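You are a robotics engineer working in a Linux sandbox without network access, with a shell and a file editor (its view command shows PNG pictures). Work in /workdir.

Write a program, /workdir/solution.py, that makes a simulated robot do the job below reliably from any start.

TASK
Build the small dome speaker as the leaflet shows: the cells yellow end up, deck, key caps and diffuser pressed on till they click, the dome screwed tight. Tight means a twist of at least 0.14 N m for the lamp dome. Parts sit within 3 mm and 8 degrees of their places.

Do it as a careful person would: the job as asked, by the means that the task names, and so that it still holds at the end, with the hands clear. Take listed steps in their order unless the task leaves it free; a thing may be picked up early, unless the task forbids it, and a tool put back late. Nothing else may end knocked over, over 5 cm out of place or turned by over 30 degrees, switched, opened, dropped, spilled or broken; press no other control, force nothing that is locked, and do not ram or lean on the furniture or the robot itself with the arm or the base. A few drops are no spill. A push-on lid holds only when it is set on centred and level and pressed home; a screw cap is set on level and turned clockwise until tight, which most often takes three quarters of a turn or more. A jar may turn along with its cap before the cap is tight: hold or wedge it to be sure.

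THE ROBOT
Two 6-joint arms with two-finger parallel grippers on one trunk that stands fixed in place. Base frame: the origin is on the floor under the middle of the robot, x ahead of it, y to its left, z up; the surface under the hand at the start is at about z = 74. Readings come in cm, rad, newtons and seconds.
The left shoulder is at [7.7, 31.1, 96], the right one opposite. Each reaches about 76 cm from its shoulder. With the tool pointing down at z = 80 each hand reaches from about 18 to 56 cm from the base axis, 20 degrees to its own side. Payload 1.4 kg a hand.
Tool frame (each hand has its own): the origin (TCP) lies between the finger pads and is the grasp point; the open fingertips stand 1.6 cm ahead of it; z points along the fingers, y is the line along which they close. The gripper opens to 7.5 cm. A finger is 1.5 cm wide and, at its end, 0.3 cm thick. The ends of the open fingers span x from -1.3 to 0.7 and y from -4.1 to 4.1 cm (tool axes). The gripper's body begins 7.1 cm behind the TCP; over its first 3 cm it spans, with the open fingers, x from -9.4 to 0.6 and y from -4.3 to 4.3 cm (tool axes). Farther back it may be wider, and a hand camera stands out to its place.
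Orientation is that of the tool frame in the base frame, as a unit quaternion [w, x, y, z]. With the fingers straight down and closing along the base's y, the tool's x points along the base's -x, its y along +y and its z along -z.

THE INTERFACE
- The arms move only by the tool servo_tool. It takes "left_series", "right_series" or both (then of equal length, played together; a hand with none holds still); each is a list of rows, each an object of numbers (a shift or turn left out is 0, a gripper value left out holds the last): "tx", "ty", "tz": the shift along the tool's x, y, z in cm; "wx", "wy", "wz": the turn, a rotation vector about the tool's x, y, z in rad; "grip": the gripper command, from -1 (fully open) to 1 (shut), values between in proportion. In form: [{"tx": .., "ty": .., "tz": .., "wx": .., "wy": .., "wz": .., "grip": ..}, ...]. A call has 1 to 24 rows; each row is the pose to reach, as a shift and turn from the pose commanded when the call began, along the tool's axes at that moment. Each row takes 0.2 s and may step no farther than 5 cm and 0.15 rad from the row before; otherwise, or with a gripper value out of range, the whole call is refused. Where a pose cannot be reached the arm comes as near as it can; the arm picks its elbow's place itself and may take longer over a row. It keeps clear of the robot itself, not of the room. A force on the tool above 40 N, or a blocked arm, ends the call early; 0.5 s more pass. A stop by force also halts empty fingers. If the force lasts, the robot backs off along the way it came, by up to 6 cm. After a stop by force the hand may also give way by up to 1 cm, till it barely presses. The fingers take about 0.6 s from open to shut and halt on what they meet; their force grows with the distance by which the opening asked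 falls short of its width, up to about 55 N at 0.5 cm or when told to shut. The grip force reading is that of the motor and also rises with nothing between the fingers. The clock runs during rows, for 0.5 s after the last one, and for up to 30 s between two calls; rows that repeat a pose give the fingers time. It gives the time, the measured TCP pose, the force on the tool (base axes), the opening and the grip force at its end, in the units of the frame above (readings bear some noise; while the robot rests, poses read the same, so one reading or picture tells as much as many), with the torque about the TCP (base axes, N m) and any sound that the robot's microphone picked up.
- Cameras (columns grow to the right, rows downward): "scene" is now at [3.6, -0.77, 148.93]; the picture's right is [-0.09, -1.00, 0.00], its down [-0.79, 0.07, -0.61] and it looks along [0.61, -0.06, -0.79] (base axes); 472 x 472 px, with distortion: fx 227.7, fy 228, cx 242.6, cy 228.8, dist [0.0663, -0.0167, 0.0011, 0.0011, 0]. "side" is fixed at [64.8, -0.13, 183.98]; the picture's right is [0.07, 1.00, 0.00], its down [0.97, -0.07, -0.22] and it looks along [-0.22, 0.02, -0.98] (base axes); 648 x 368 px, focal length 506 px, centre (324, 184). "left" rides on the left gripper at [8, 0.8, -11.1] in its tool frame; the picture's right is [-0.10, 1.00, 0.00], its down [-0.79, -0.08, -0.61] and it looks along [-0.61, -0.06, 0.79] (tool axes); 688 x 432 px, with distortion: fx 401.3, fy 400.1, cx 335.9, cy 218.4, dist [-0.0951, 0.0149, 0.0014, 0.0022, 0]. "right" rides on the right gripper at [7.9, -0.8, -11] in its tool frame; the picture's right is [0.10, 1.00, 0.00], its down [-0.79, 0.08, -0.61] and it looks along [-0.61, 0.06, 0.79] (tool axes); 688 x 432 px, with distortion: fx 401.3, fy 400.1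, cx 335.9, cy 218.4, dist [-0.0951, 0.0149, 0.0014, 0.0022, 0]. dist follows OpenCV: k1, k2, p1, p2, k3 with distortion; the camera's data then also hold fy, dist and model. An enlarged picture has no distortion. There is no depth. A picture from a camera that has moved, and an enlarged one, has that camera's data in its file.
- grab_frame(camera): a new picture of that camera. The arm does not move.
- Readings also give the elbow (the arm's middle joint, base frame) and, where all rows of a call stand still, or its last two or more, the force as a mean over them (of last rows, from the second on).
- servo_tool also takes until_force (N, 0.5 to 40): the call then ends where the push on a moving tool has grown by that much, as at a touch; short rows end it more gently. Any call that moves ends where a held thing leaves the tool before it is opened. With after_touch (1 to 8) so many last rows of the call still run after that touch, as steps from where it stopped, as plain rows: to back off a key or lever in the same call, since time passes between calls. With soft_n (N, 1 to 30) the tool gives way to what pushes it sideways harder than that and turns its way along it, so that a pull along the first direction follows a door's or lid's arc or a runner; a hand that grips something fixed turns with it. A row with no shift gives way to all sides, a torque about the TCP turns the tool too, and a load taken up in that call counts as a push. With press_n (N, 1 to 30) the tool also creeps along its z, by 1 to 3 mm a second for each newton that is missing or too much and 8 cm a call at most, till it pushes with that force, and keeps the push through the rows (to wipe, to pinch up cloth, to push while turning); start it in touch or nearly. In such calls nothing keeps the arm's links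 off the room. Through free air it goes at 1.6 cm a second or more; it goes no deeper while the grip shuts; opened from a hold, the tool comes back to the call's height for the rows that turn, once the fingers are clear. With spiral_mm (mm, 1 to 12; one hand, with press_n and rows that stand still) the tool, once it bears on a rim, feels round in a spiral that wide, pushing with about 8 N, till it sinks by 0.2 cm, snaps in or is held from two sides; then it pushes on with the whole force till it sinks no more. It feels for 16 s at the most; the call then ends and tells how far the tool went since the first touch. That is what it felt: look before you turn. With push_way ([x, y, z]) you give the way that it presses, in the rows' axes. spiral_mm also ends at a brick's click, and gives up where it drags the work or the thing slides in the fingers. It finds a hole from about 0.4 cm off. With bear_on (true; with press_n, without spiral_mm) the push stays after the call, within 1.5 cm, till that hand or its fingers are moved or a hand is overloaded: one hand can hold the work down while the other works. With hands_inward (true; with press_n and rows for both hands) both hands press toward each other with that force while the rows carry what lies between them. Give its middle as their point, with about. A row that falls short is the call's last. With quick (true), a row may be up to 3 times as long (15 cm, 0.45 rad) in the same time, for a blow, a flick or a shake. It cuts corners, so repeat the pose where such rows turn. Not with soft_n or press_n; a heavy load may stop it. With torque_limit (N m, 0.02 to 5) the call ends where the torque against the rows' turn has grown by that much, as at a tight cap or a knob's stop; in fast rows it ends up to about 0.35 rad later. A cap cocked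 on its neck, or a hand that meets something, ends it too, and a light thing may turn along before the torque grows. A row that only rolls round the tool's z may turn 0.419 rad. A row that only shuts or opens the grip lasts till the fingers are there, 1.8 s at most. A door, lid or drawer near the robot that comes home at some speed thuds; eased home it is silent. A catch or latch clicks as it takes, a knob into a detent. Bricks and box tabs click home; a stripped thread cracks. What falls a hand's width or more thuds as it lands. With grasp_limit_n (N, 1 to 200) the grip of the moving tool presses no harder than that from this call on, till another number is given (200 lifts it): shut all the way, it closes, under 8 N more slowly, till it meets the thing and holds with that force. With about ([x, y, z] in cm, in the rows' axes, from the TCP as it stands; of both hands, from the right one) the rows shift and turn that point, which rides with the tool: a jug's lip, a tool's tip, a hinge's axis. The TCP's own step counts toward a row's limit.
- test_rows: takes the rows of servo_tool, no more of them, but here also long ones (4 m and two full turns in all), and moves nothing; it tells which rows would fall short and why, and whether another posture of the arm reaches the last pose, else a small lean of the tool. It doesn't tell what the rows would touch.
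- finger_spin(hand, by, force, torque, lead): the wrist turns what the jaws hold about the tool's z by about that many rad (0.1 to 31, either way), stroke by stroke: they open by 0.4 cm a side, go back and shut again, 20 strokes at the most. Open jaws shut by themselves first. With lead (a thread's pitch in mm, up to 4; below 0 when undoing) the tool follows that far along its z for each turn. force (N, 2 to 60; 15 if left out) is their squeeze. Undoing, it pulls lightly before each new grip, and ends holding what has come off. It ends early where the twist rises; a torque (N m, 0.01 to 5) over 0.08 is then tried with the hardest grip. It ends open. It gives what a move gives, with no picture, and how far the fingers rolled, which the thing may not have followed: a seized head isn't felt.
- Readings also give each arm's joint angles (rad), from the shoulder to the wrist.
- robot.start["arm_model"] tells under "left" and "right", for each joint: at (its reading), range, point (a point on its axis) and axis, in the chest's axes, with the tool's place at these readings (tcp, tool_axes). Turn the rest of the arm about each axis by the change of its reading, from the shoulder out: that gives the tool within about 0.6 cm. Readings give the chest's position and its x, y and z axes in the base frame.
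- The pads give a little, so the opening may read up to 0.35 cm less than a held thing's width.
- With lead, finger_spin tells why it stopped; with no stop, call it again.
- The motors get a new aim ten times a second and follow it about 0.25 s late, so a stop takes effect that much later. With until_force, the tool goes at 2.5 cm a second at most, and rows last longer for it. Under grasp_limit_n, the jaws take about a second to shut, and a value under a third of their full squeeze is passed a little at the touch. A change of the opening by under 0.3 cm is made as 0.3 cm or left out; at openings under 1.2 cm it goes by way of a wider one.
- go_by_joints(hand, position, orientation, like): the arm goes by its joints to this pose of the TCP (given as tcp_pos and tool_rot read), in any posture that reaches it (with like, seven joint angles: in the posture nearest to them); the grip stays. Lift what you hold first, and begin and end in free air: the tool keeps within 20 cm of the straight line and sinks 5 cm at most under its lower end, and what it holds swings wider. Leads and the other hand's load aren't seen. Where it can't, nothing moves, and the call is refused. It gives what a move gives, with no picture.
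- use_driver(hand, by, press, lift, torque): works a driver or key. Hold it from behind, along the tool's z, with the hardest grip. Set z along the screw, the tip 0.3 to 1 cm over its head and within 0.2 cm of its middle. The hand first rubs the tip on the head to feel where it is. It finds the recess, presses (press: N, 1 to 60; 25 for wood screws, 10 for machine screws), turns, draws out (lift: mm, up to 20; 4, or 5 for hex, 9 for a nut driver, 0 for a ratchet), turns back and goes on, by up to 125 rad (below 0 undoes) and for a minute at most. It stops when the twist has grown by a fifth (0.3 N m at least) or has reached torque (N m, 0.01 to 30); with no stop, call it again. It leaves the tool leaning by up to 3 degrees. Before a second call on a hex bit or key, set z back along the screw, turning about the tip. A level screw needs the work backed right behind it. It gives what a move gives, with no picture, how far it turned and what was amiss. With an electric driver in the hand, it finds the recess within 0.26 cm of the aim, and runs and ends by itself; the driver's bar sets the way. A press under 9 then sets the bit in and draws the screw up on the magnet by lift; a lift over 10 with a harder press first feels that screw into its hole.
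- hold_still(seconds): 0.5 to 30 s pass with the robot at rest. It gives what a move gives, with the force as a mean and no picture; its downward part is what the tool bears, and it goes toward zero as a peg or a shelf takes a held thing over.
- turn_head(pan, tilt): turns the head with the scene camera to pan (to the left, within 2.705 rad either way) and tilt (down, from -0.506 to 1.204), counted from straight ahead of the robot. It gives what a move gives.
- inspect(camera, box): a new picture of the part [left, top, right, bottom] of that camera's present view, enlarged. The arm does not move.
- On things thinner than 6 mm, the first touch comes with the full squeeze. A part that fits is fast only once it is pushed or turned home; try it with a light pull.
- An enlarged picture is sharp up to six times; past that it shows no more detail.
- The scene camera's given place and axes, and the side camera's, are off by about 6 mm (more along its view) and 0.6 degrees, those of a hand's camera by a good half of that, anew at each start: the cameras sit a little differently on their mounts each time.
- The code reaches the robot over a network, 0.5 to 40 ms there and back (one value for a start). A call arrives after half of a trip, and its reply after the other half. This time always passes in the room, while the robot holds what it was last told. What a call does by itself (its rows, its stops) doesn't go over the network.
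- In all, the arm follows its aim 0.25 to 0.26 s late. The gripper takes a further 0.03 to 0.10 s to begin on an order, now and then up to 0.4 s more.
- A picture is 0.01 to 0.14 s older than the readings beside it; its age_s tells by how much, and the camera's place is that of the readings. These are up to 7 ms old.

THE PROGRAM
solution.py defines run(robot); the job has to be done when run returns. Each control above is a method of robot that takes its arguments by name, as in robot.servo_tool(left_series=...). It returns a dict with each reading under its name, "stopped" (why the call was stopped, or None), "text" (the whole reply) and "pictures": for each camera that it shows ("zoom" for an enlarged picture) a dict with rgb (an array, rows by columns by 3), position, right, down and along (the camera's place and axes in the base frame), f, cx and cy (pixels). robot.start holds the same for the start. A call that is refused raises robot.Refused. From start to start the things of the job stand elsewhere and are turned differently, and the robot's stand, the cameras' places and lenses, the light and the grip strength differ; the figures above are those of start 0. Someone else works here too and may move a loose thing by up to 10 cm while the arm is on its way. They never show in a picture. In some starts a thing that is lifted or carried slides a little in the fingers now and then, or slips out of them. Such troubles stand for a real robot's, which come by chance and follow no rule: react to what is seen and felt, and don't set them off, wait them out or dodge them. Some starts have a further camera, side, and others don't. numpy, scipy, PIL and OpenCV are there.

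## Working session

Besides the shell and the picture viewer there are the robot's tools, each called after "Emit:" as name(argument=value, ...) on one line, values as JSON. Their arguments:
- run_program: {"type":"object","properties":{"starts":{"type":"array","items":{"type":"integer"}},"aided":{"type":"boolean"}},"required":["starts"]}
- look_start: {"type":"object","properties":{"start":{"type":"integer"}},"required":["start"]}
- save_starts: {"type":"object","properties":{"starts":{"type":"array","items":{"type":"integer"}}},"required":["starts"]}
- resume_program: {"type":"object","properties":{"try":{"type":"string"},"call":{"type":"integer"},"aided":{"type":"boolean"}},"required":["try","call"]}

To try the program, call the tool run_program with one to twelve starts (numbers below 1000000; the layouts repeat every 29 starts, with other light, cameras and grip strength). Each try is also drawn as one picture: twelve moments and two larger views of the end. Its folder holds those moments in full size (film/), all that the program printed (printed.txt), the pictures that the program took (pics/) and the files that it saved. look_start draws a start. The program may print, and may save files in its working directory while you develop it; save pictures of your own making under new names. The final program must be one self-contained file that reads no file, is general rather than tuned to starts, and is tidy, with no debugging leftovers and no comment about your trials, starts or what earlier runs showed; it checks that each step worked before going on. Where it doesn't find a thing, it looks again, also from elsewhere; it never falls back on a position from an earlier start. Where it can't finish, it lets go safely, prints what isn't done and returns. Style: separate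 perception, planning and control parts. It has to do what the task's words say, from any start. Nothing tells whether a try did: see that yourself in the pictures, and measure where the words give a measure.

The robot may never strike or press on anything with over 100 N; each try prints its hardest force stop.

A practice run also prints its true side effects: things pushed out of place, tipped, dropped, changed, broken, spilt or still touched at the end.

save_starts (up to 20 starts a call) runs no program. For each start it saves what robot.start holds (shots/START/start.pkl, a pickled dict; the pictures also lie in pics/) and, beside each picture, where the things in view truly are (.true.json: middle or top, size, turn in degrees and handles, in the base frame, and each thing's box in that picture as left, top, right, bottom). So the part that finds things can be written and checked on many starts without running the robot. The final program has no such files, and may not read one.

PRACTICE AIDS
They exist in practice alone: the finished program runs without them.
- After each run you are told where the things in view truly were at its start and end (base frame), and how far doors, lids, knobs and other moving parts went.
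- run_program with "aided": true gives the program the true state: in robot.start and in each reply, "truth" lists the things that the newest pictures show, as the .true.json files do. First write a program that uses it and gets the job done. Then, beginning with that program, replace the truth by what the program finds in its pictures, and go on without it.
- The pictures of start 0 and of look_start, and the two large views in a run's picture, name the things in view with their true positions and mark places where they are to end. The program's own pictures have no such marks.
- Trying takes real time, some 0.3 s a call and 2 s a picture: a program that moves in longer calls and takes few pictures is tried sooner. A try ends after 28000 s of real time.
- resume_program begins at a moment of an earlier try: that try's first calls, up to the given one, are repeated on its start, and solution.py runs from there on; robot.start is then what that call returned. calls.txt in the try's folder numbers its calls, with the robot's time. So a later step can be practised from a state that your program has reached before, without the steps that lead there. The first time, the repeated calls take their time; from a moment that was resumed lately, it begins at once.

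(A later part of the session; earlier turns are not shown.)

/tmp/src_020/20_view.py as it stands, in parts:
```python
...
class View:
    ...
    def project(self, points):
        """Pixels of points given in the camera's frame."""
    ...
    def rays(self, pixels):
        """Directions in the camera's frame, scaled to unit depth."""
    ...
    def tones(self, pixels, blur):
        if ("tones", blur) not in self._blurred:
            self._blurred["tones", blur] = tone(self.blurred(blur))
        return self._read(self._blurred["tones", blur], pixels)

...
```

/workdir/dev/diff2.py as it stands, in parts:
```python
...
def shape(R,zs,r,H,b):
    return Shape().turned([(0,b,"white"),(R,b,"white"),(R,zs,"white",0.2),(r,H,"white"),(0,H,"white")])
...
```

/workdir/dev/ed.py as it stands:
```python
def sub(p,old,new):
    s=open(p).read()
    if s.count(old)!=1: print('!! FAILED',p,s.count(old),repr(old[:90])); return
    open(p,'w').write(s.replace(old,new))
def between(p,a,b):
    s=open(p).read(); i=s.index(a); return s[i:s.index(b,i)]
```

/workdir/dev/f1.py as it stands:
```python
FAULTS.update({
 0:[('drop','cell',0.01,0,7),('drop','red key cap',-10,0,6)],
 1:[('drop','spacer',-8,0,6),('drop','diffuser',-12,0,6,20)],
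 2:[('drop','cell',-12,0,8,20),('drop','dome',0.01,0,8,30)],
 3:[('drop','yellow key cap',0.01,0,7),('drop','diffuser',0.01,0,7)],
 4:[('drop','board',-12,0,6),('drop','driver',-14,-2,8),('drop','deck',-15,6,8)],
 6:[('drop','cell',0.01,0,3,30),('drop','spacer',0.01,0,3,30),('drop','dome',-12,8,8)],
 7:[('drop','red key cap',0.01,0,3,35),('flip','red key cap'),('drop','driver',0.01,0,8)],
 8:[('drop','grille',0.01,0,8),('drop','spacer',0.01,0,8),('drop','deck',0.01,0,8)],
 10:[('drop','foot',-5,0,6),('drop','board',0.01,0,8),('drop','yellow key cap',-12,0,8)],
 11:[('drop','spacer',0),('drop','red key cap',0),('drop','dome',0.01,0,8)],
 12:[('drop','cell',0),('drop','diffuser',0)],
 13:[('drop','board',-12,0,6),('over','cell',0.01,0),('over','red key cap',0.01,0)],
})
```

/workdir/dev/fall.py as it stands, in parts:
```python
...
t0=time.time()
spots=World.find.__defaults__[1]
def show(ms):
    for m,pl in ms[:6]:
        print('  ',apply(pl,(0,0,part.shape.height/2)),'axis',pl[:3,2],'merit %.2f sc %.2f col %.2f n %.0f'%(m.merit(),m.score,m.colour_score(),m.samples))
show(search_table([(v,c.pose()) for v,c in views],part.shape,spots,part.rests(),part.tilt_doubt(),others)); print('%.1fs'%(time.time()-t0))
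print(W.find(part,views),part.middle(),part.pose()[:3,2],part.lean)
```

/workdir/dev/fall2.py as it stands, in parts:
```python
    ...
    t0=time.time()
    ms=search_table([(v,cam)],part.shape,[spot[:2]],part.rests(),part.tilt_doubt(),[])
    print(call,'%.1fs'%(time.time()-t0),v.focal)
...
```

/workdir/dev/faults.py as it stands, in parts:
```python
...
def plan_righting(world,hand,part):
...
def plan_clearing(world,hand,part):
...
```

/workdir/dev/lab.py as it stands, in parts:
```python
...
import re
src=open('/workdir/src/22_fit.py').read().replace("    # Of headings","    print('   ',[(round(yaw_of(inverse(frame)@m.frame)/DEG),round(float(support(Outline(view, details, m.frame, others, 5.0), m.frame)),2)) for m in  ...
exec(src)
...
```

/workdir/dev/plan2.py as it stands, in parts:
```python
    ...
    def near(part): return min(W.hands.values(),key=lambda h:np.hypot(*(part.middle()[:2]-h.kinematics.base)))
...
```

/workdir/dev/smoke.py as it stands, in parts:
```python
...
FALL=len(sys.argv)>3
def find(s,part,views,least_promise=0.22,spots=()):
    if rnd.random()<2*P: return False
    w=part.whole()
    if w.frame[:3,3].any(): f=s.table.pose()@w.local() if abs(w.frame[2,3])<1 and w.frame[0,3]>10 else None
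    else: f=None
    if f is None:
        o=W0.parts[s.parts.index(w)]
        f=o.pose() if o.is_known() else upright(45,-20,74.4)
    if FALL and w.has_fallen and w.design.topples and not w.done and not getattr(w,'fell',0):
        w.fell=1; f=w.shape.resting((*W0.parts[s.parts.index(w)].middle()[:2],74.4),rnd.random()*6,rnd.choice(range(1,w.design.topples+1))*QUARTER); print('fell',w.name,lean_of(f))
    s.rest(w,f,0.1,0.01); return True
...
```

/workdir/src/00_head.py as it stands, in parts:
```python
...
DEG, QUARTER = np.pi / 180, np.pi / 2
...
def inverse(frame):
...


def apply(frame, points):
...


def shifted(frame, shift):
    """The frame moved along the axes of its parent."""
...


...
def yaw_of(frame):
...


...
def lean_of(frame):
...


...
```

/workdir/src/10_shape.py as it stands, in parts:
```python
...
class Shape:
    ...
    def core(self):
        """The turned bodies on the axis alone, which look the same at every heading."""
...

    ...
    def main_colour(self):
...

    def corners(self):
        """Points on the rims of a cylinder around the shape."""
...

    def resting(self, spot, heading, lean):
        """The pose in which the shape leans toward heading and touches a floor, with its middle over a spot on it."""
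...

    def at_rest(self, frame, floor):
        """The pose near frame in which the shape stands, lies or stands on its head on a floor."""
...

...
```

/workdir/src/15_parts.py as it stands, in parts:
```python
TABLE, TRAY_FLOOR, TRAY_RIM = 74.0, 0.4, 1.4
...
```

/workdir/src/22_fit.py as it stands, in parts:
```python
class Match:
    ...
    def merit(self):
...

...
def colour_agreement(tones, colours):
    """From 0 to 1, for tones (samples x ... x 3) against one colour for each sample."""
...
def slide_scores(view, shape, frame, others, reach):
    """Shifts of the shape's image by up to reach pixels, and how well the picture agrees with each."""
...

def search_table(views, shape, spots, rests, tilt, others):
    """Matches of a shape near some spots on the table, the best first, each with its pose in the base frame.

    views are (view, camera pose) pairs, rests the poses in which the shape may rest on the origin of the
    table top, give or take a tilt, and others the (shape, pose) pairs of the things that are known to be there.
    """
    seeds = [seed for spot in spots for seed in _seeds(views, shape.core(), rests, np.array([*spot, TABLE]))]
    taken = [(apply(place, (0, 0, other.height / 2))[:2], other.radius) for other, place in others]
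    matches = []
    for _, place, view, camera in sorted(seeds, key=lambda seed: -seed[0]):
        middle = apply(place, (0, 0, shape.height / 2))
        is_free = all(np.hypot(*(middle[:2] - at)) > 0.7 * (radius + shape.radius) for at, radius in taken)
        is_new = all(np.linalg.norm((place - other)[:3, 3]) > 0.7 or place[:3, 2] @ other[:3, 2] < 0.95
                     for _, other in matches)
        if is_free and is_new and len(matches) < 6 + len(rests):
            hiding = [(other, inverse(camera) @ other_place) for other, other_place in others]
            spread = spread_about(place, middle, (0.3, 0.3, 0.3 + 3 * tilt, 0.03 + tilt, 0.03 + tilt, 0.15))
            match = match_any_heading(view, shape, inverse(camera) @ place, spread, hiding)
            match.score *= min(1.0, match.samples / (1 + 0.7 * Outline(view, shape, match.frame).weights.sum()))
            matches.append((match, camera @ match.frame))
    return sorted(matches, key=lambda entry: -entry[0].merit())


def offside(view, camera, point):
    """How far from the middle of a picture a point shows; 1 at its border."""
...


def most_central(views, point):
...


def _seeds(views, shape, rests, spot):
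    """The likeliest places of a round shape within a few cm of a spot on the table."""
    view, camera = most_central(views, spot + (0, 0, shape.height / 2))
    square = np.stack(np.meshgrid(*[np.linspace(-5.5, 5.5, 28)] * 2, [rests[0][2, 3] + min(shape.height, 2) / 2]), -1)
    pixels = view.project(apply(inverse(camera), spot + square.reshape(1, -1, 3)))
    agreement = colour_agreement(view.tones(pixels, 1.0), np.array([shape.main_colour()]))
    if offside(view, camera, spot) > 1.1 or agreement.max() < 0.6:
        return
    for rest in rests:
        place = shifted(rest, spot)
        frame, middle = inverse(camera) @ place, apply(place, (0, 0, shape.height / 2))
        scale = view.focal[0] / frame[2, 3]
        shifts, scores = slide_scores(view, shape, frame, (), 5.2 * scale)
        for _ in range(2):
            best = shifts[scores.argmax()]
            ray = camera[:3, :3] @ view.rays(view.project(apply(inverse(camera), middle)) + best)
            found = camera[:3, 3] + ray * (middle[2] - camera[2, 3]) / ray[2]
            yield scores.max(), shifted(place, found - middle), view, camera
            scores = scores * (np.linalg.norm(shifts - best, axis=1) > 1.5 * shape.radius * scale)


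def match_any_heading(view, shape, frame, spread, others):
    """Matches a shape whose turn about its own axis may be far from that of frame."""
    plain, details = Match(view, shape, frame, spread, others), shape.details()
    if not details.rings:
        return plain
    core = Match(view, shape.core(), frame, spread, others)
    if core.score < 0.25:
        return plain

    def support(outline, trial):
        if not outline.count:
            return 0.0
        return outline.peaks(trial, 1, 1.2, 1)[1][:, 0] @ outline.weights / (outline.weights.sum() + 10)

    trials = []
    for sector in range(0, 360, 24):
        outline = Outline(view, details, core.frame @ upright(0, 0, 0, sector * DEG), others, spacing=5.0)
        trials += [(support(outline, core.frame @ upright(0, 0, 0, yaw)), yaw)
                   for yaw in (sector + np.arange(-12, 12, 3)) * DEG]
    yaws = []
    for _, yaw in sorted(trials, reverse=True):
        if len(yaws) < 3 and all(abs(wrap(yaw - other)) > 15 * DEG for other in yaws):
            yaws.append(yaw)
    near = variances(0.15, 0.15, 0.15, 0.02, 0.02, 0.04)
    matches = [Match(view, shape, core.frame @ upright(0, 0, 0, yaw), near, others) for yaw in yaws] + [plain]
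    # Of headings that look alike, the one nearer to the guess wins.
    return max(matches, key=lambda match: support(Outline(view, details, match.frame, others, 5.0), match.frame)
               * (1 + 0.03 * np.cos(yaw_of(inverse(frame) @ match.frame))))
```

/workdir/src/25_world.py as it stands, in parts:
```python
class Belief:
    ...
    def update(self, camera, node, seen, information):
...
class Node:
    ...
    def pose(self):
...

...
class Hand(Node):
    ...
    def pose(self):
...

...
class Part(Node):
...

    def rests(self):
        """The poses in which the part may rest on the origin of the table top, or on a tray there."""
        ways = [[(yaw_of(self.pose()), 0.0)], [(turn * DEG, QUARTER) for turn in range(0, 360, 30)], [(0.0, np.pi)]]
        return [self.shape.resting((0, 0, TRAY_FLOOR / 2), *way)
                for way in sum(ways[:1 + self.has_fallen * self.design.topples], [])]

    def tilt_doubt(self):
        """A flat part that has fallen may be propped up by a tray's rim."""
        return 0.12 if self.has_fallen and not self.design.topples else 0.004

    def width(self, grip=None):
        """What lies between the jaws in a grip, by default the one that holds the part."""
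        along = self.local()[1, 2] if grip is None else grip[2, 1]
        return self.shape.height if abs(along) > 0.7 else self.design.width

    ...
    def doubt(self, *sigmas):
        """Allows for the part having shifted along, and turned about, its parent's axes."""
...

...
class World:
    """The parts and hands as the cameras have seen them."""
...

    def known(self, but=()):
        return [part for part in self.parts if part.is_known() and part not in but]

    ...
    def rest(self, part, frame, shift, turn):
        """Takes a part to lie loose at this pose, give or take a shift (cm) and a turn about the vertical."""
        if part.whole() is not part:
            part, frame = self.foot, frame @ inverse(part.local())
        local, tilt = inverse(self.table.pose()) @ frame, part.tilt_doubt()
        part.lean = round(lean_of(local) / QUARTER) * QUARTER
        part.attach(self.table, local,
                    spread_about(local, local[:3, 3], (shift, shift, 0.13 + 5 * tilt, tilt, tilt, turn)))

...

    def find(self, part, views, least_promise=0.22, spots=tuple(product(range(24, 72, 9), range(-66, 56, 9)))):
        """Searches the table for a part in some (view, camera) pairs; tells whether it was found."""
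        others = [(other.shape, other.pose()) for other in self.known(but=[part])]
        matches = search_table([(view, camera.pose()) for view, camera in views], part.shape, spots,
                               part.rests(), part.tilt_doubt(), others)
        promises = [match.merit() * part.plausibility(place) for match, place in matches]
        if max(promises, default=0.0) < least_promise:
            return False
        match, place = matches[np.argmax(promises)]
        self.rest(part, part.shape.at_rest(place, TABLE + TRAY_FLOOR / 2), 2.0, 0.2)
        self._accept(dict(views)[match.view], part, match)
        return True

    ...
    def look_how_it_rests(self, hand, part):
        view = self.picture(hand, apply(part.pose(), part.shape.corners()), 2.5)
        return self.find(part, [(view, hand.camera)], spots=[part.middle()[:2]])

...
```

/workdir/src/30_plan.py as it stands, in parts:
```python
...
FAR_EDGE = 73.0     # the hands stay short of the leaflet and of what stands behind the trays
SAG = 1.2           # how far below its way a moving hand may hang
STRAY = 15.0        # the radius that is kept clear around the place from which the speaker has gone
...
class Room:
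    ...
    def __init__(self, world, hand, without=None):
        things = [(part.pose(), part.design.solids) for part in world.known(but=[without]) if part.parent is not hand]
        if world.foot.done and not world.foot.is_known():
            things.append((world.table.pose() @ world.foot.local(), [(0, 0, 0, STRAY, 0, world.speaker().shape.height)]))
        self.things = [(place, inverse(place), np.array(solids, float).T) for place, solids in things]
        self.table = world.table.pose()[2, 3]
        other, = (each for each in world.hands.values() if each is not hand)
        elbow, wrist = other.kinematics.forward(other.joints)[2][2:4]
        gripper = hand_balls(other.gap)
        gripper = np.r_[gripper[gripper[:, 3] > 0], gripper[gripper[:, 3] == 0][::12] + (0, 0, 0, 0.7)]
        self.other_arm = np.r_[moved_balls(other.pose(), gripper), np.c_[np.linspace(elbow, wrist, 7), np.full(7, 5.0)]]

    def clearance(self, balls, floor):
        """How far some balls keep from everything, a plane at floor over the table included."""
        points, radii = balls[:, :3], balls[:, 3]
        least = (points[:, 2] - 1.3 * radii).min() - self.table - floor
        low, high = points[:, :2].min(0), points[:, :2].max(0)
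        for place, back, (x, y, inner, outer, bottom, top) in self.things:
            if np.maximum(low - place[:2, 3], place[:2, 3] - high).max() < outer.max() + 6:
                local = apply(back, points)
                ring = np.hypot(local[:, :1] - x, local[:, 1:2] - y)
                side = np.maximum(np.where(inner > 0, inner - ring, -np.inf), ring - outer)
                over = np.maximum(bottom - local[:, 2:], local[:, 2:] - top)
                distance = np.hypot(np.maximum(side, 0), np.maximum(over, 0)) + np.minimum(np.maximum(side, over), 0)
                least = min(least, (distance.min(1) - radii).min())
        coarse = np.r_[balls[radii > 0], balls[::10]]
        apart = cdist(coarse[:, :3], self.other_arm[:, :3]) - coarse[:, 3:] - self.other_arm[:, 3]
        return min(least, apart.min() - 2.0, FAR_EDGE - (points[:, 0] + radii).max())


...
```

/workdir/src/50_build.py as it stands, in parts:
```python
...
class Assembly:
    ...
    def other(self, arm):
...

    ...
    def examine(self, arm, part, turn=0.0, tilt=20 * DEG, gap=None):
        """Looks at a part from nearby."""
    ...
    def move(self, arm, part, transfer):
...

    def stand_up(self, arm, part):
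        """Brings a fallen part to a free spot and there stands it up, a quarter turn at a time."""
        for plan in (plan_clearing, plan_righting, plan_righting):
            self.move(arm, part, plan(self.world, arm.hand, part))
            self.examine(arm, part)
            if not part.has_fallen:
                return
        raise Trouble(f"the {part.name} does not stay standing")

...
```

```bash
cd /workdir && python3 - <<'E'
exec(open('dev/ed.py').read())
p='src/30_plan.py'
sub(p,"""SAG = 1.2 ""","""PLATE = 17.0, 87.5  # the front and the top of the plate that the arms stand on
SAG = 1.2 """)
sub(p,"""        return min(least, apart.min() - 2.0, FAR_EDGE - (points[:, 0] + radii).max())
""","""        off_plate = np.hypot(*np.maximum(points[:, ::2] - PLATE, 0).T) - radii
        return min(least, apart.min() - 2.0, off_plate.min(), FAR_EDGE - (points[:, 0] + radii).max())
""")
p='src/22_fit.py'
sub(p,between(p,"def search_table(","    taken = "),'''def coloured_spots(views, shape, level):
    """The spots of a grid on the table near which some (view, camera pose) pairs show the colour of a shape."""
    square = np.stack(np.meshgrid(*[np.linspace(-5.5, 5.5, 28)] * 2, [0.2 + min(shape.height, 2) / 2]), -1)
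    for spot in np.array(list(product(range(24, 72, 9), range(-66, 56, 9), [level]))):
        view, camera = most_central(views, spot + (0, 0, shape.height / 2))
        pixels = view.project(apply(inverse(camera), spot + square.reshape(1, -1, 3)))
        agreement = colour_agreement(view.tones(pixels, 1.0), np.array([shape.core().main_colour()]))
        if offside(view, camera, spot) < 1.1 and agreement.max() > 0.6:
            yield spot


def search_table(views, shape, spots, rests, others):
    """Matches of a shape near some spots on the table, each with its pose in the base frame.

    views are (view, camera pose) pairs; rests are the poses in which the shape may rest on a spot, each with
    how far it may be tilted from that; others are the (shape, pose) pairs of the things known to be there.
    """
    seeds = [(*seed, tilt) for spot in spots for rest, tilt in rests
             for seed in _seeds(views, shape.core(), shifted(rest, spot))]
''')
sub(p,"    for _, place, view, camera in sorted(seeds","    for _, place, view, camera, tilt in sorted(seeds")
sub(p,"    return sorted(matches, key=lambda entry: -entry[0].merit())\n","    return matches\n")
sub(p,between(p,"def _seeds(","def match_any_heading"),'''def _seeds(views, shape, place):
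    """The likeliest places of a round shape within a few cm of a pose on the table."""
    middle = apply(place, (0, 0, shape.height / 2))
    view, camera = most_central(views, middle)
    frame = inverse(camera) @ place
    scale = view.focal[0] / frame[2, 3]
    shifts, scores = slide_scores(view, shape, frame, (), 5.2 * scale)
    for _ in range(2):
        best = shifts[scores.argmax()]
        ray = camera[:3, :3] @ view.rays(view.project(apply(inverse(camera), middle)) + best)
        found = camera[:3, 3] + ray * (middle[2] - camera[2, 3]) / ray[2]
        yield scores.max(), shifted(place, found - middle), view, camera
        scores = scores * (np.linalg.norm(shifts - best, axis=1) > 1.5 * shape.radius * scale)


''')
p='src/25_world.py'
sub(p,between(p,"    def rests(self):","    def width("),'''    def rests(self):
        """The poses in which the part may rest on the origin of the table top or on a tray, each with a doubt."""
        ways = [[(yaw_of(self.pose()), 0.0)], [(turn * DEG, QUARTER) for turn in range(0, 360, 30)], [(0.0, np.pi)]]
        return [(self.shape.resting((0, 0, TRAY_FLOOR / 2), heading, lean), self.tilt_doubt(lean))
                for heading, lean in sum(ways[:1 + self.has_fallen * self.design.topples], [])]

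    def tilt_doubt(self, lean):
        """A fallen part that is flat, or lies on its side, may be propped up by a tray's rim."""
        return 0.12 if self.has_fallen and (lean == QUARTER or not self.design.topples) else 0.004

''')
sub(p,"""        local, tilt = inverse(self.table.pose()) @ frame, part.tilt_doubt()
        part.lean = round(lean_of(local) / QUARTER) * QUARTER
""","""        part.lean = round(lean_of(frame) / QUARTER) * QUARTER
        local, tilt = inverse(self.table.pose()) @ frame, part.tilt_doubt(part.lean)
""")
sub(p,between(p,"    def find(self","        promises ="),'''    def find(self, part, views, least_promise=0.22, near=None):
        """Searches the table for a part in some (view, camera) pairs; tells whether it was found."""
        others = [(other.shape, other.pose()) for other in self.known(but=[part])]
        placed, level = [(view, camera.pose()) for view, camera in views], self.level()
        spots = coloured_spots(placed, part.shape, level) if near is None else [(*near[:2], level)]
        matches = search_table(placed, part.shape, spots, part.rests(), others)
''')
sub(p,"part.shape.at_rest(place, TABLE + TRAY_FLOOR / 2)","part.shape.at_rest(place, level + TRAY_FLOOR / 2)")
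sub(p,"""part.shape.corners()), 2.5)
        return self.find(part, [(view, hand.camera)], spots=[part.middle()[:2]])""","""part.shape.corners()), 3.5)
        return self.find(part, [(view, hand.camera)], near=part.middle())""")
sub(p,"    def known(self, but=()):","""    def level(self):
        \"\"\"The height of the table top.\"\"\"
        return self.table.pose()[2, 3]

    def known(self, but=()):""")
import re
for p in ('src/30_plan.py','src/50_build.py'):
    s=open(p).read(); open(p,'w').write(s.replace('world.table.pose()[2, 3]','world.level()'))
sub('dev/smoke.py',"spots=()","near=None")
sub('dev/fall2.py',"ms=search_table([(v,cam)],part.shape,[spot[:2]],part.rests(),part.tilt_doubt(),[])","ms=sorted(search_table([(v,cam)],part.shape,[(*spot[:2],74)],part.rests(),[]),key=lambda e:-e[0].merit())")
sub('dev/fall.py',"spots=World.find.__defaults__[1]","spots=list(coloured_spots([(v,c.pose()) for v,c in views],part.shape,74))")
sub('dev/fall.py',"    for m,pl in ms[:6]:","    for m,pl in sorted(ms,key=lambda e:-e[0].merit())[:6]:")
sub('dev/fall.py',"part.rests(),part.tilt_doubt(),others","part.rests(),others")
E
python3 dev/fall2.py 021 2 cell 40 61 76 ; cp /tmp/m.png /tmp/m1.png;  python3 dev/fall2.py 021 0 cell 33 41; python3 -c "
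from PIL import Image
a=Image.open('/tmp/m1.png');b=Image.open('/tmp/m.png');im=Image.new('RGB',(1548,648));im.paste(a,(0,0));im.paste(b,(0,324));im.save('/tmp/m.png')"; python3 dev/plan4.py 0 | cut -c1-150
```

```text
40 3.9s [1067. 1067.]
   [ 25.15 -20.63  75.06] axis [ 0.39 -0.92 -0.03] merit 0.55 sc 0.56 col 0.74 n 70
   [ 24.88 -19.92  75.04] axis [-0.4   0.92  0.04] merit 0.40 sc 0.47 col 0.62 n 83
   [ 24.17 -20.11  74.61] axis [-0.81 -0.58 -0.05] merit 0.22 sc 0.24 col 0.67 n 40
   [ 25.26 -21.03  75.13] axis [ 0.24 -0.95  0.19] merit 0.21 sc 0.25 col 0.61 n 70
61 4.7s [1068.2 1068.2]
   [ 29.24 -18.86  75.23] axis [-0.31  0.95 -0.05] merit 0.28 sc 0.51 col 0.37 n 135
   [ 29.41 -19.53  75.31] axis [ 0.4  -0.91 -0.03] merit 0.16 sc 0.39 col 0.27 n 129
   [ 29.52 -18.69  74.76] axis [-0.22  0.98 -0.04] merit 0.14 sc 0.26 col 0.36 n 135
   [ 29.58 -18.66  74.73] axis [-0.88  0.44  0.16] merit 0.07 sc 0.16 col 0.25 n 134
76 4.6s [1063.5 1063.5]
   [ 29.47 -18.7   75.29] axis [-0.35  0.94 -0.05] merit 0.34 sc 0.52 col 0.45 n 134
   [ 29.45 -18.77  75.27] axis [-0.22  0.97 -0.14] merit 0.23 sc 0.36 col 0.44 n 140
   [ 29.66 -19.34  75.28] axis [ 0.41 -0.91 -0.03] merit 0.21 sc 0.42 col 0.34 n 129
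   [ 28.49 -18.93  75.04] axis [-0.84 -0.52  0.14] merit 0.08 sc 0.19 col 0.26 n 142
33 4.8s [923.9 923.9]
   [45.23 16.58 75.78] axis [0.02 0.   1.  ] merit 0.62 sc 0.64 col 0.72 n 88
   [43.05 21.13 74.95] axis [-0.88 -0.37  0.31] merit 0.51 sc 0.62 col 0.60 n 118
   [44.58 17.02 76.54] axis [ 0.83 -0.55  0.08] merit 0.24 sc 0.35 col 0.47 n 96
   [43.3  20.05 74.76] axis [-0.89  0.38  0.24] merit 0.16 sc 0.21 col 0.56 n 112
41 4.8s [910.7 910.7]
   [45.27 16.57 75.78] axis [0.02 0.   1.  ] merit 0.61 sc 0.64 col 0.71 n 88
   [43.06 21.13 74.97] axis [-0.88 -0.37  0.31] merit 0.50 sc 0.61 col 0.60 n 118
   [44.95 16.77 75.4 ] axis [ 0.01 -0.01 -1.  ] merit 0.25 sc 0.40 col 0.44 n 105
   [44.57 17.04 76.62] axis [ 0.83 -0.55  0.07] merit 0.22 sc 0.35 col 0.45 n 92
cell 1 [ 26. -44.] r (24, -10)->(24, -10) lean 90 w3.5 | (-66, -39)->(84, 46) lean 5 w1.8 | 3s
cell 1 [57.  7.] l (-7, 20)->(-54, 20) lean 90 w3.5 | NONE 2s
cell 2 [55.  1.] l (-72, 25)->(66, 25) lean 180 w1.8 | (66, 33)->(66, -41) lean 106 w1.8 | (-114, -39)->(-84, 46) lean 5 w1.8 | 5s
cell 2 [29. 12.] l (-36, 0)->(-24, 0) lean 180 w1.8 | (66, 33)->(66, -41) lean 106 w1.8 | (-114, -39)->(-84, 46) lean 5 w1.8 | 5s
spacer 1 [ 47. -12.] r (90, -10)->(24, -10) lean 90 w1.6 | (-66, -39)->(84, 43) lean 8 w1.3 | 3s
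spacer 1 [59. 13.] l (-35, 20)->(-54, 20) lean 90 w1.6 | NONE 2s
red ke 1 [ 49. -12.] r (-41, -5)->(24, -5) lean 90 w1.1 | (-66, 30)->(-36, -41) lean 19 w1.2 | 4s
red ke 1 [50. -0.] r (-68, -10)->(-66, -10) lean 90 w1.2 | (-66, 30)->(-36, -41) lean 19 w1.2 | 4s
red ke 2 [42. 31.] l (67, -10)->(-24, -10) lean 180 w1.2 | (66, 30)->(66, -41) lean 109 w1.2 | (66, 30)->(36, -41) lean 19 w1.2 | 5s
red ke 2 [38.  4.] l (26, -10)->(-24, -10) lean 180 w1.2 | (-114, 30)->(66, -41) lean 109 w1.2 | (66, 30)->(36, -41) lean 19 w1.2 | 5s
diffus 1 [ 46. -16.] r (51, 0)->(24, 0) lean 90 w3.8 | (114, -39)->(84, 45) lean 6 w2.2 | 3s
diffus 1 [ 56. -26.] r (45, 5)->(-66, 5) lean 90 w2.2 | (114, -39)->(84, 45) lean 6 w2.2 | 3s
dome 1 [28. 26.] l (-76, -5)->(66, -5) lean 90 w5.6 | (-114, 30)->(66, -52) lean 8 w5.6 | 2s
dome 1 [33. 30.] l (21, -5)->(66, -5) lean 90 w5.6 | (-114, 30)->(66, -52) lean 8 w5.6 | 2s
```

View /tmp/m.png

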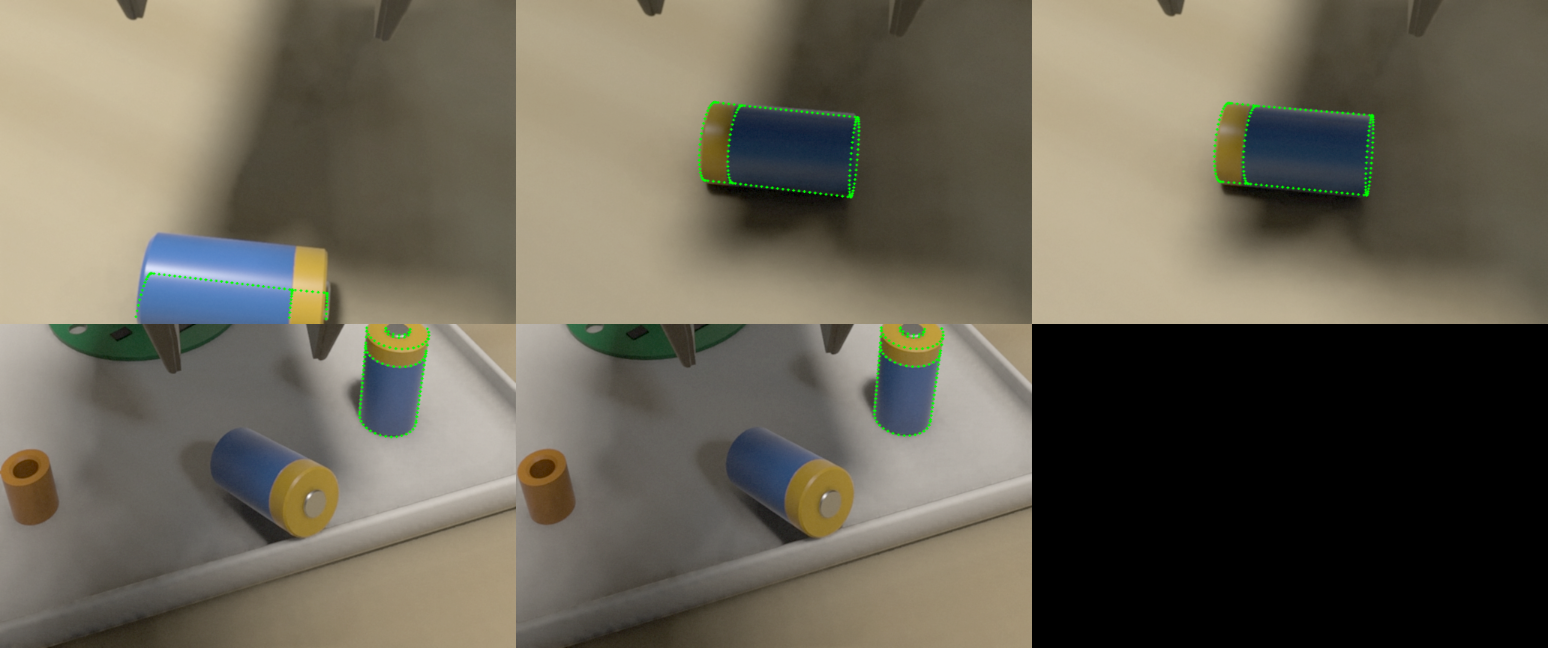

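```bash
cd /workdir && python3 - <<'E'
exec(open('dev/ed.py').read())
p='src/50_build.py'
sub(p,"""        for plan in (plan_clearing, plan_righting, plan_righting):
            self.move(arm, part, plan(self.world, arm.hand, part))
            self.examine(arm, part)
            if not part.has_fallen:
                return
""","""        transfer = plan_clearing(self.world, arm.hand, part)
        for _ in range(5):
            self.move(arm, part, transfer)
            self.examine(arm, part)
            if not part.has_fallen:
                return
            transfer = plan_righting(self.world, arm.hand, part) or plan_clearing(self.world, arm.hand, part)
""")
open('dev/f1.py','w').write('''FAULTS.update({
 0:[('drop','cell',0.01,0,7),('drop','red key cap',-10,0,6)],
 2:[('drop','cell',-12,0,8,20),('drop','dome',0.01,0,8,30)],
 6:[('drop','cell',0.01,0,3,30),('drop','spacer',0.01,0,3,30),('drop','dome',-12,8,8)],
 13:[('over','cell',0.01,0),('over','red key cap',0.01,0)],
 5:[('drop','cell',0.01,0,8),('drop','diffuser',0.01,0,4,35)],
 9:[('drop','cell',-6,0,10,15),('flip','cell'),('drop','yellow key cap',0.01,0,9)],
 14:[('drop','spacer',-6,0,10,15),('drop','grille',-8,5,10,15)],
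 15:[('drop','red key cap',-6,0,10,15),('drop','diffuser',-8,5,10,30)],
 16:[('drop','driver',-6,0,10,15),('drop','deck',-8,5,10,15),('drop','dome',-6,4,6,40)],
 17:[('drop','foot',-6,0,10),('drop','board',-6,0,10,15),('over','diffuser',0.01,0)],
 18:[('over','board',0.01,0),('over','driver',0.01,0),('over','grille',0.01,0),('over','deck',0.01,0),('over','dome',0.01,0)],
 19:[('over','spacer',0.01,0),('over','yellow key cap',0.01,0)],
})
''')
E
python3 dev/smoke.py 2 0.0 fall | tail -2; ./mk.sh dev/tail.py dev/faults.py dev/f1.py; cp -r src dev/bak/src_022
```

```text
The speaker is built.
842 57s
2356 solution.py
```

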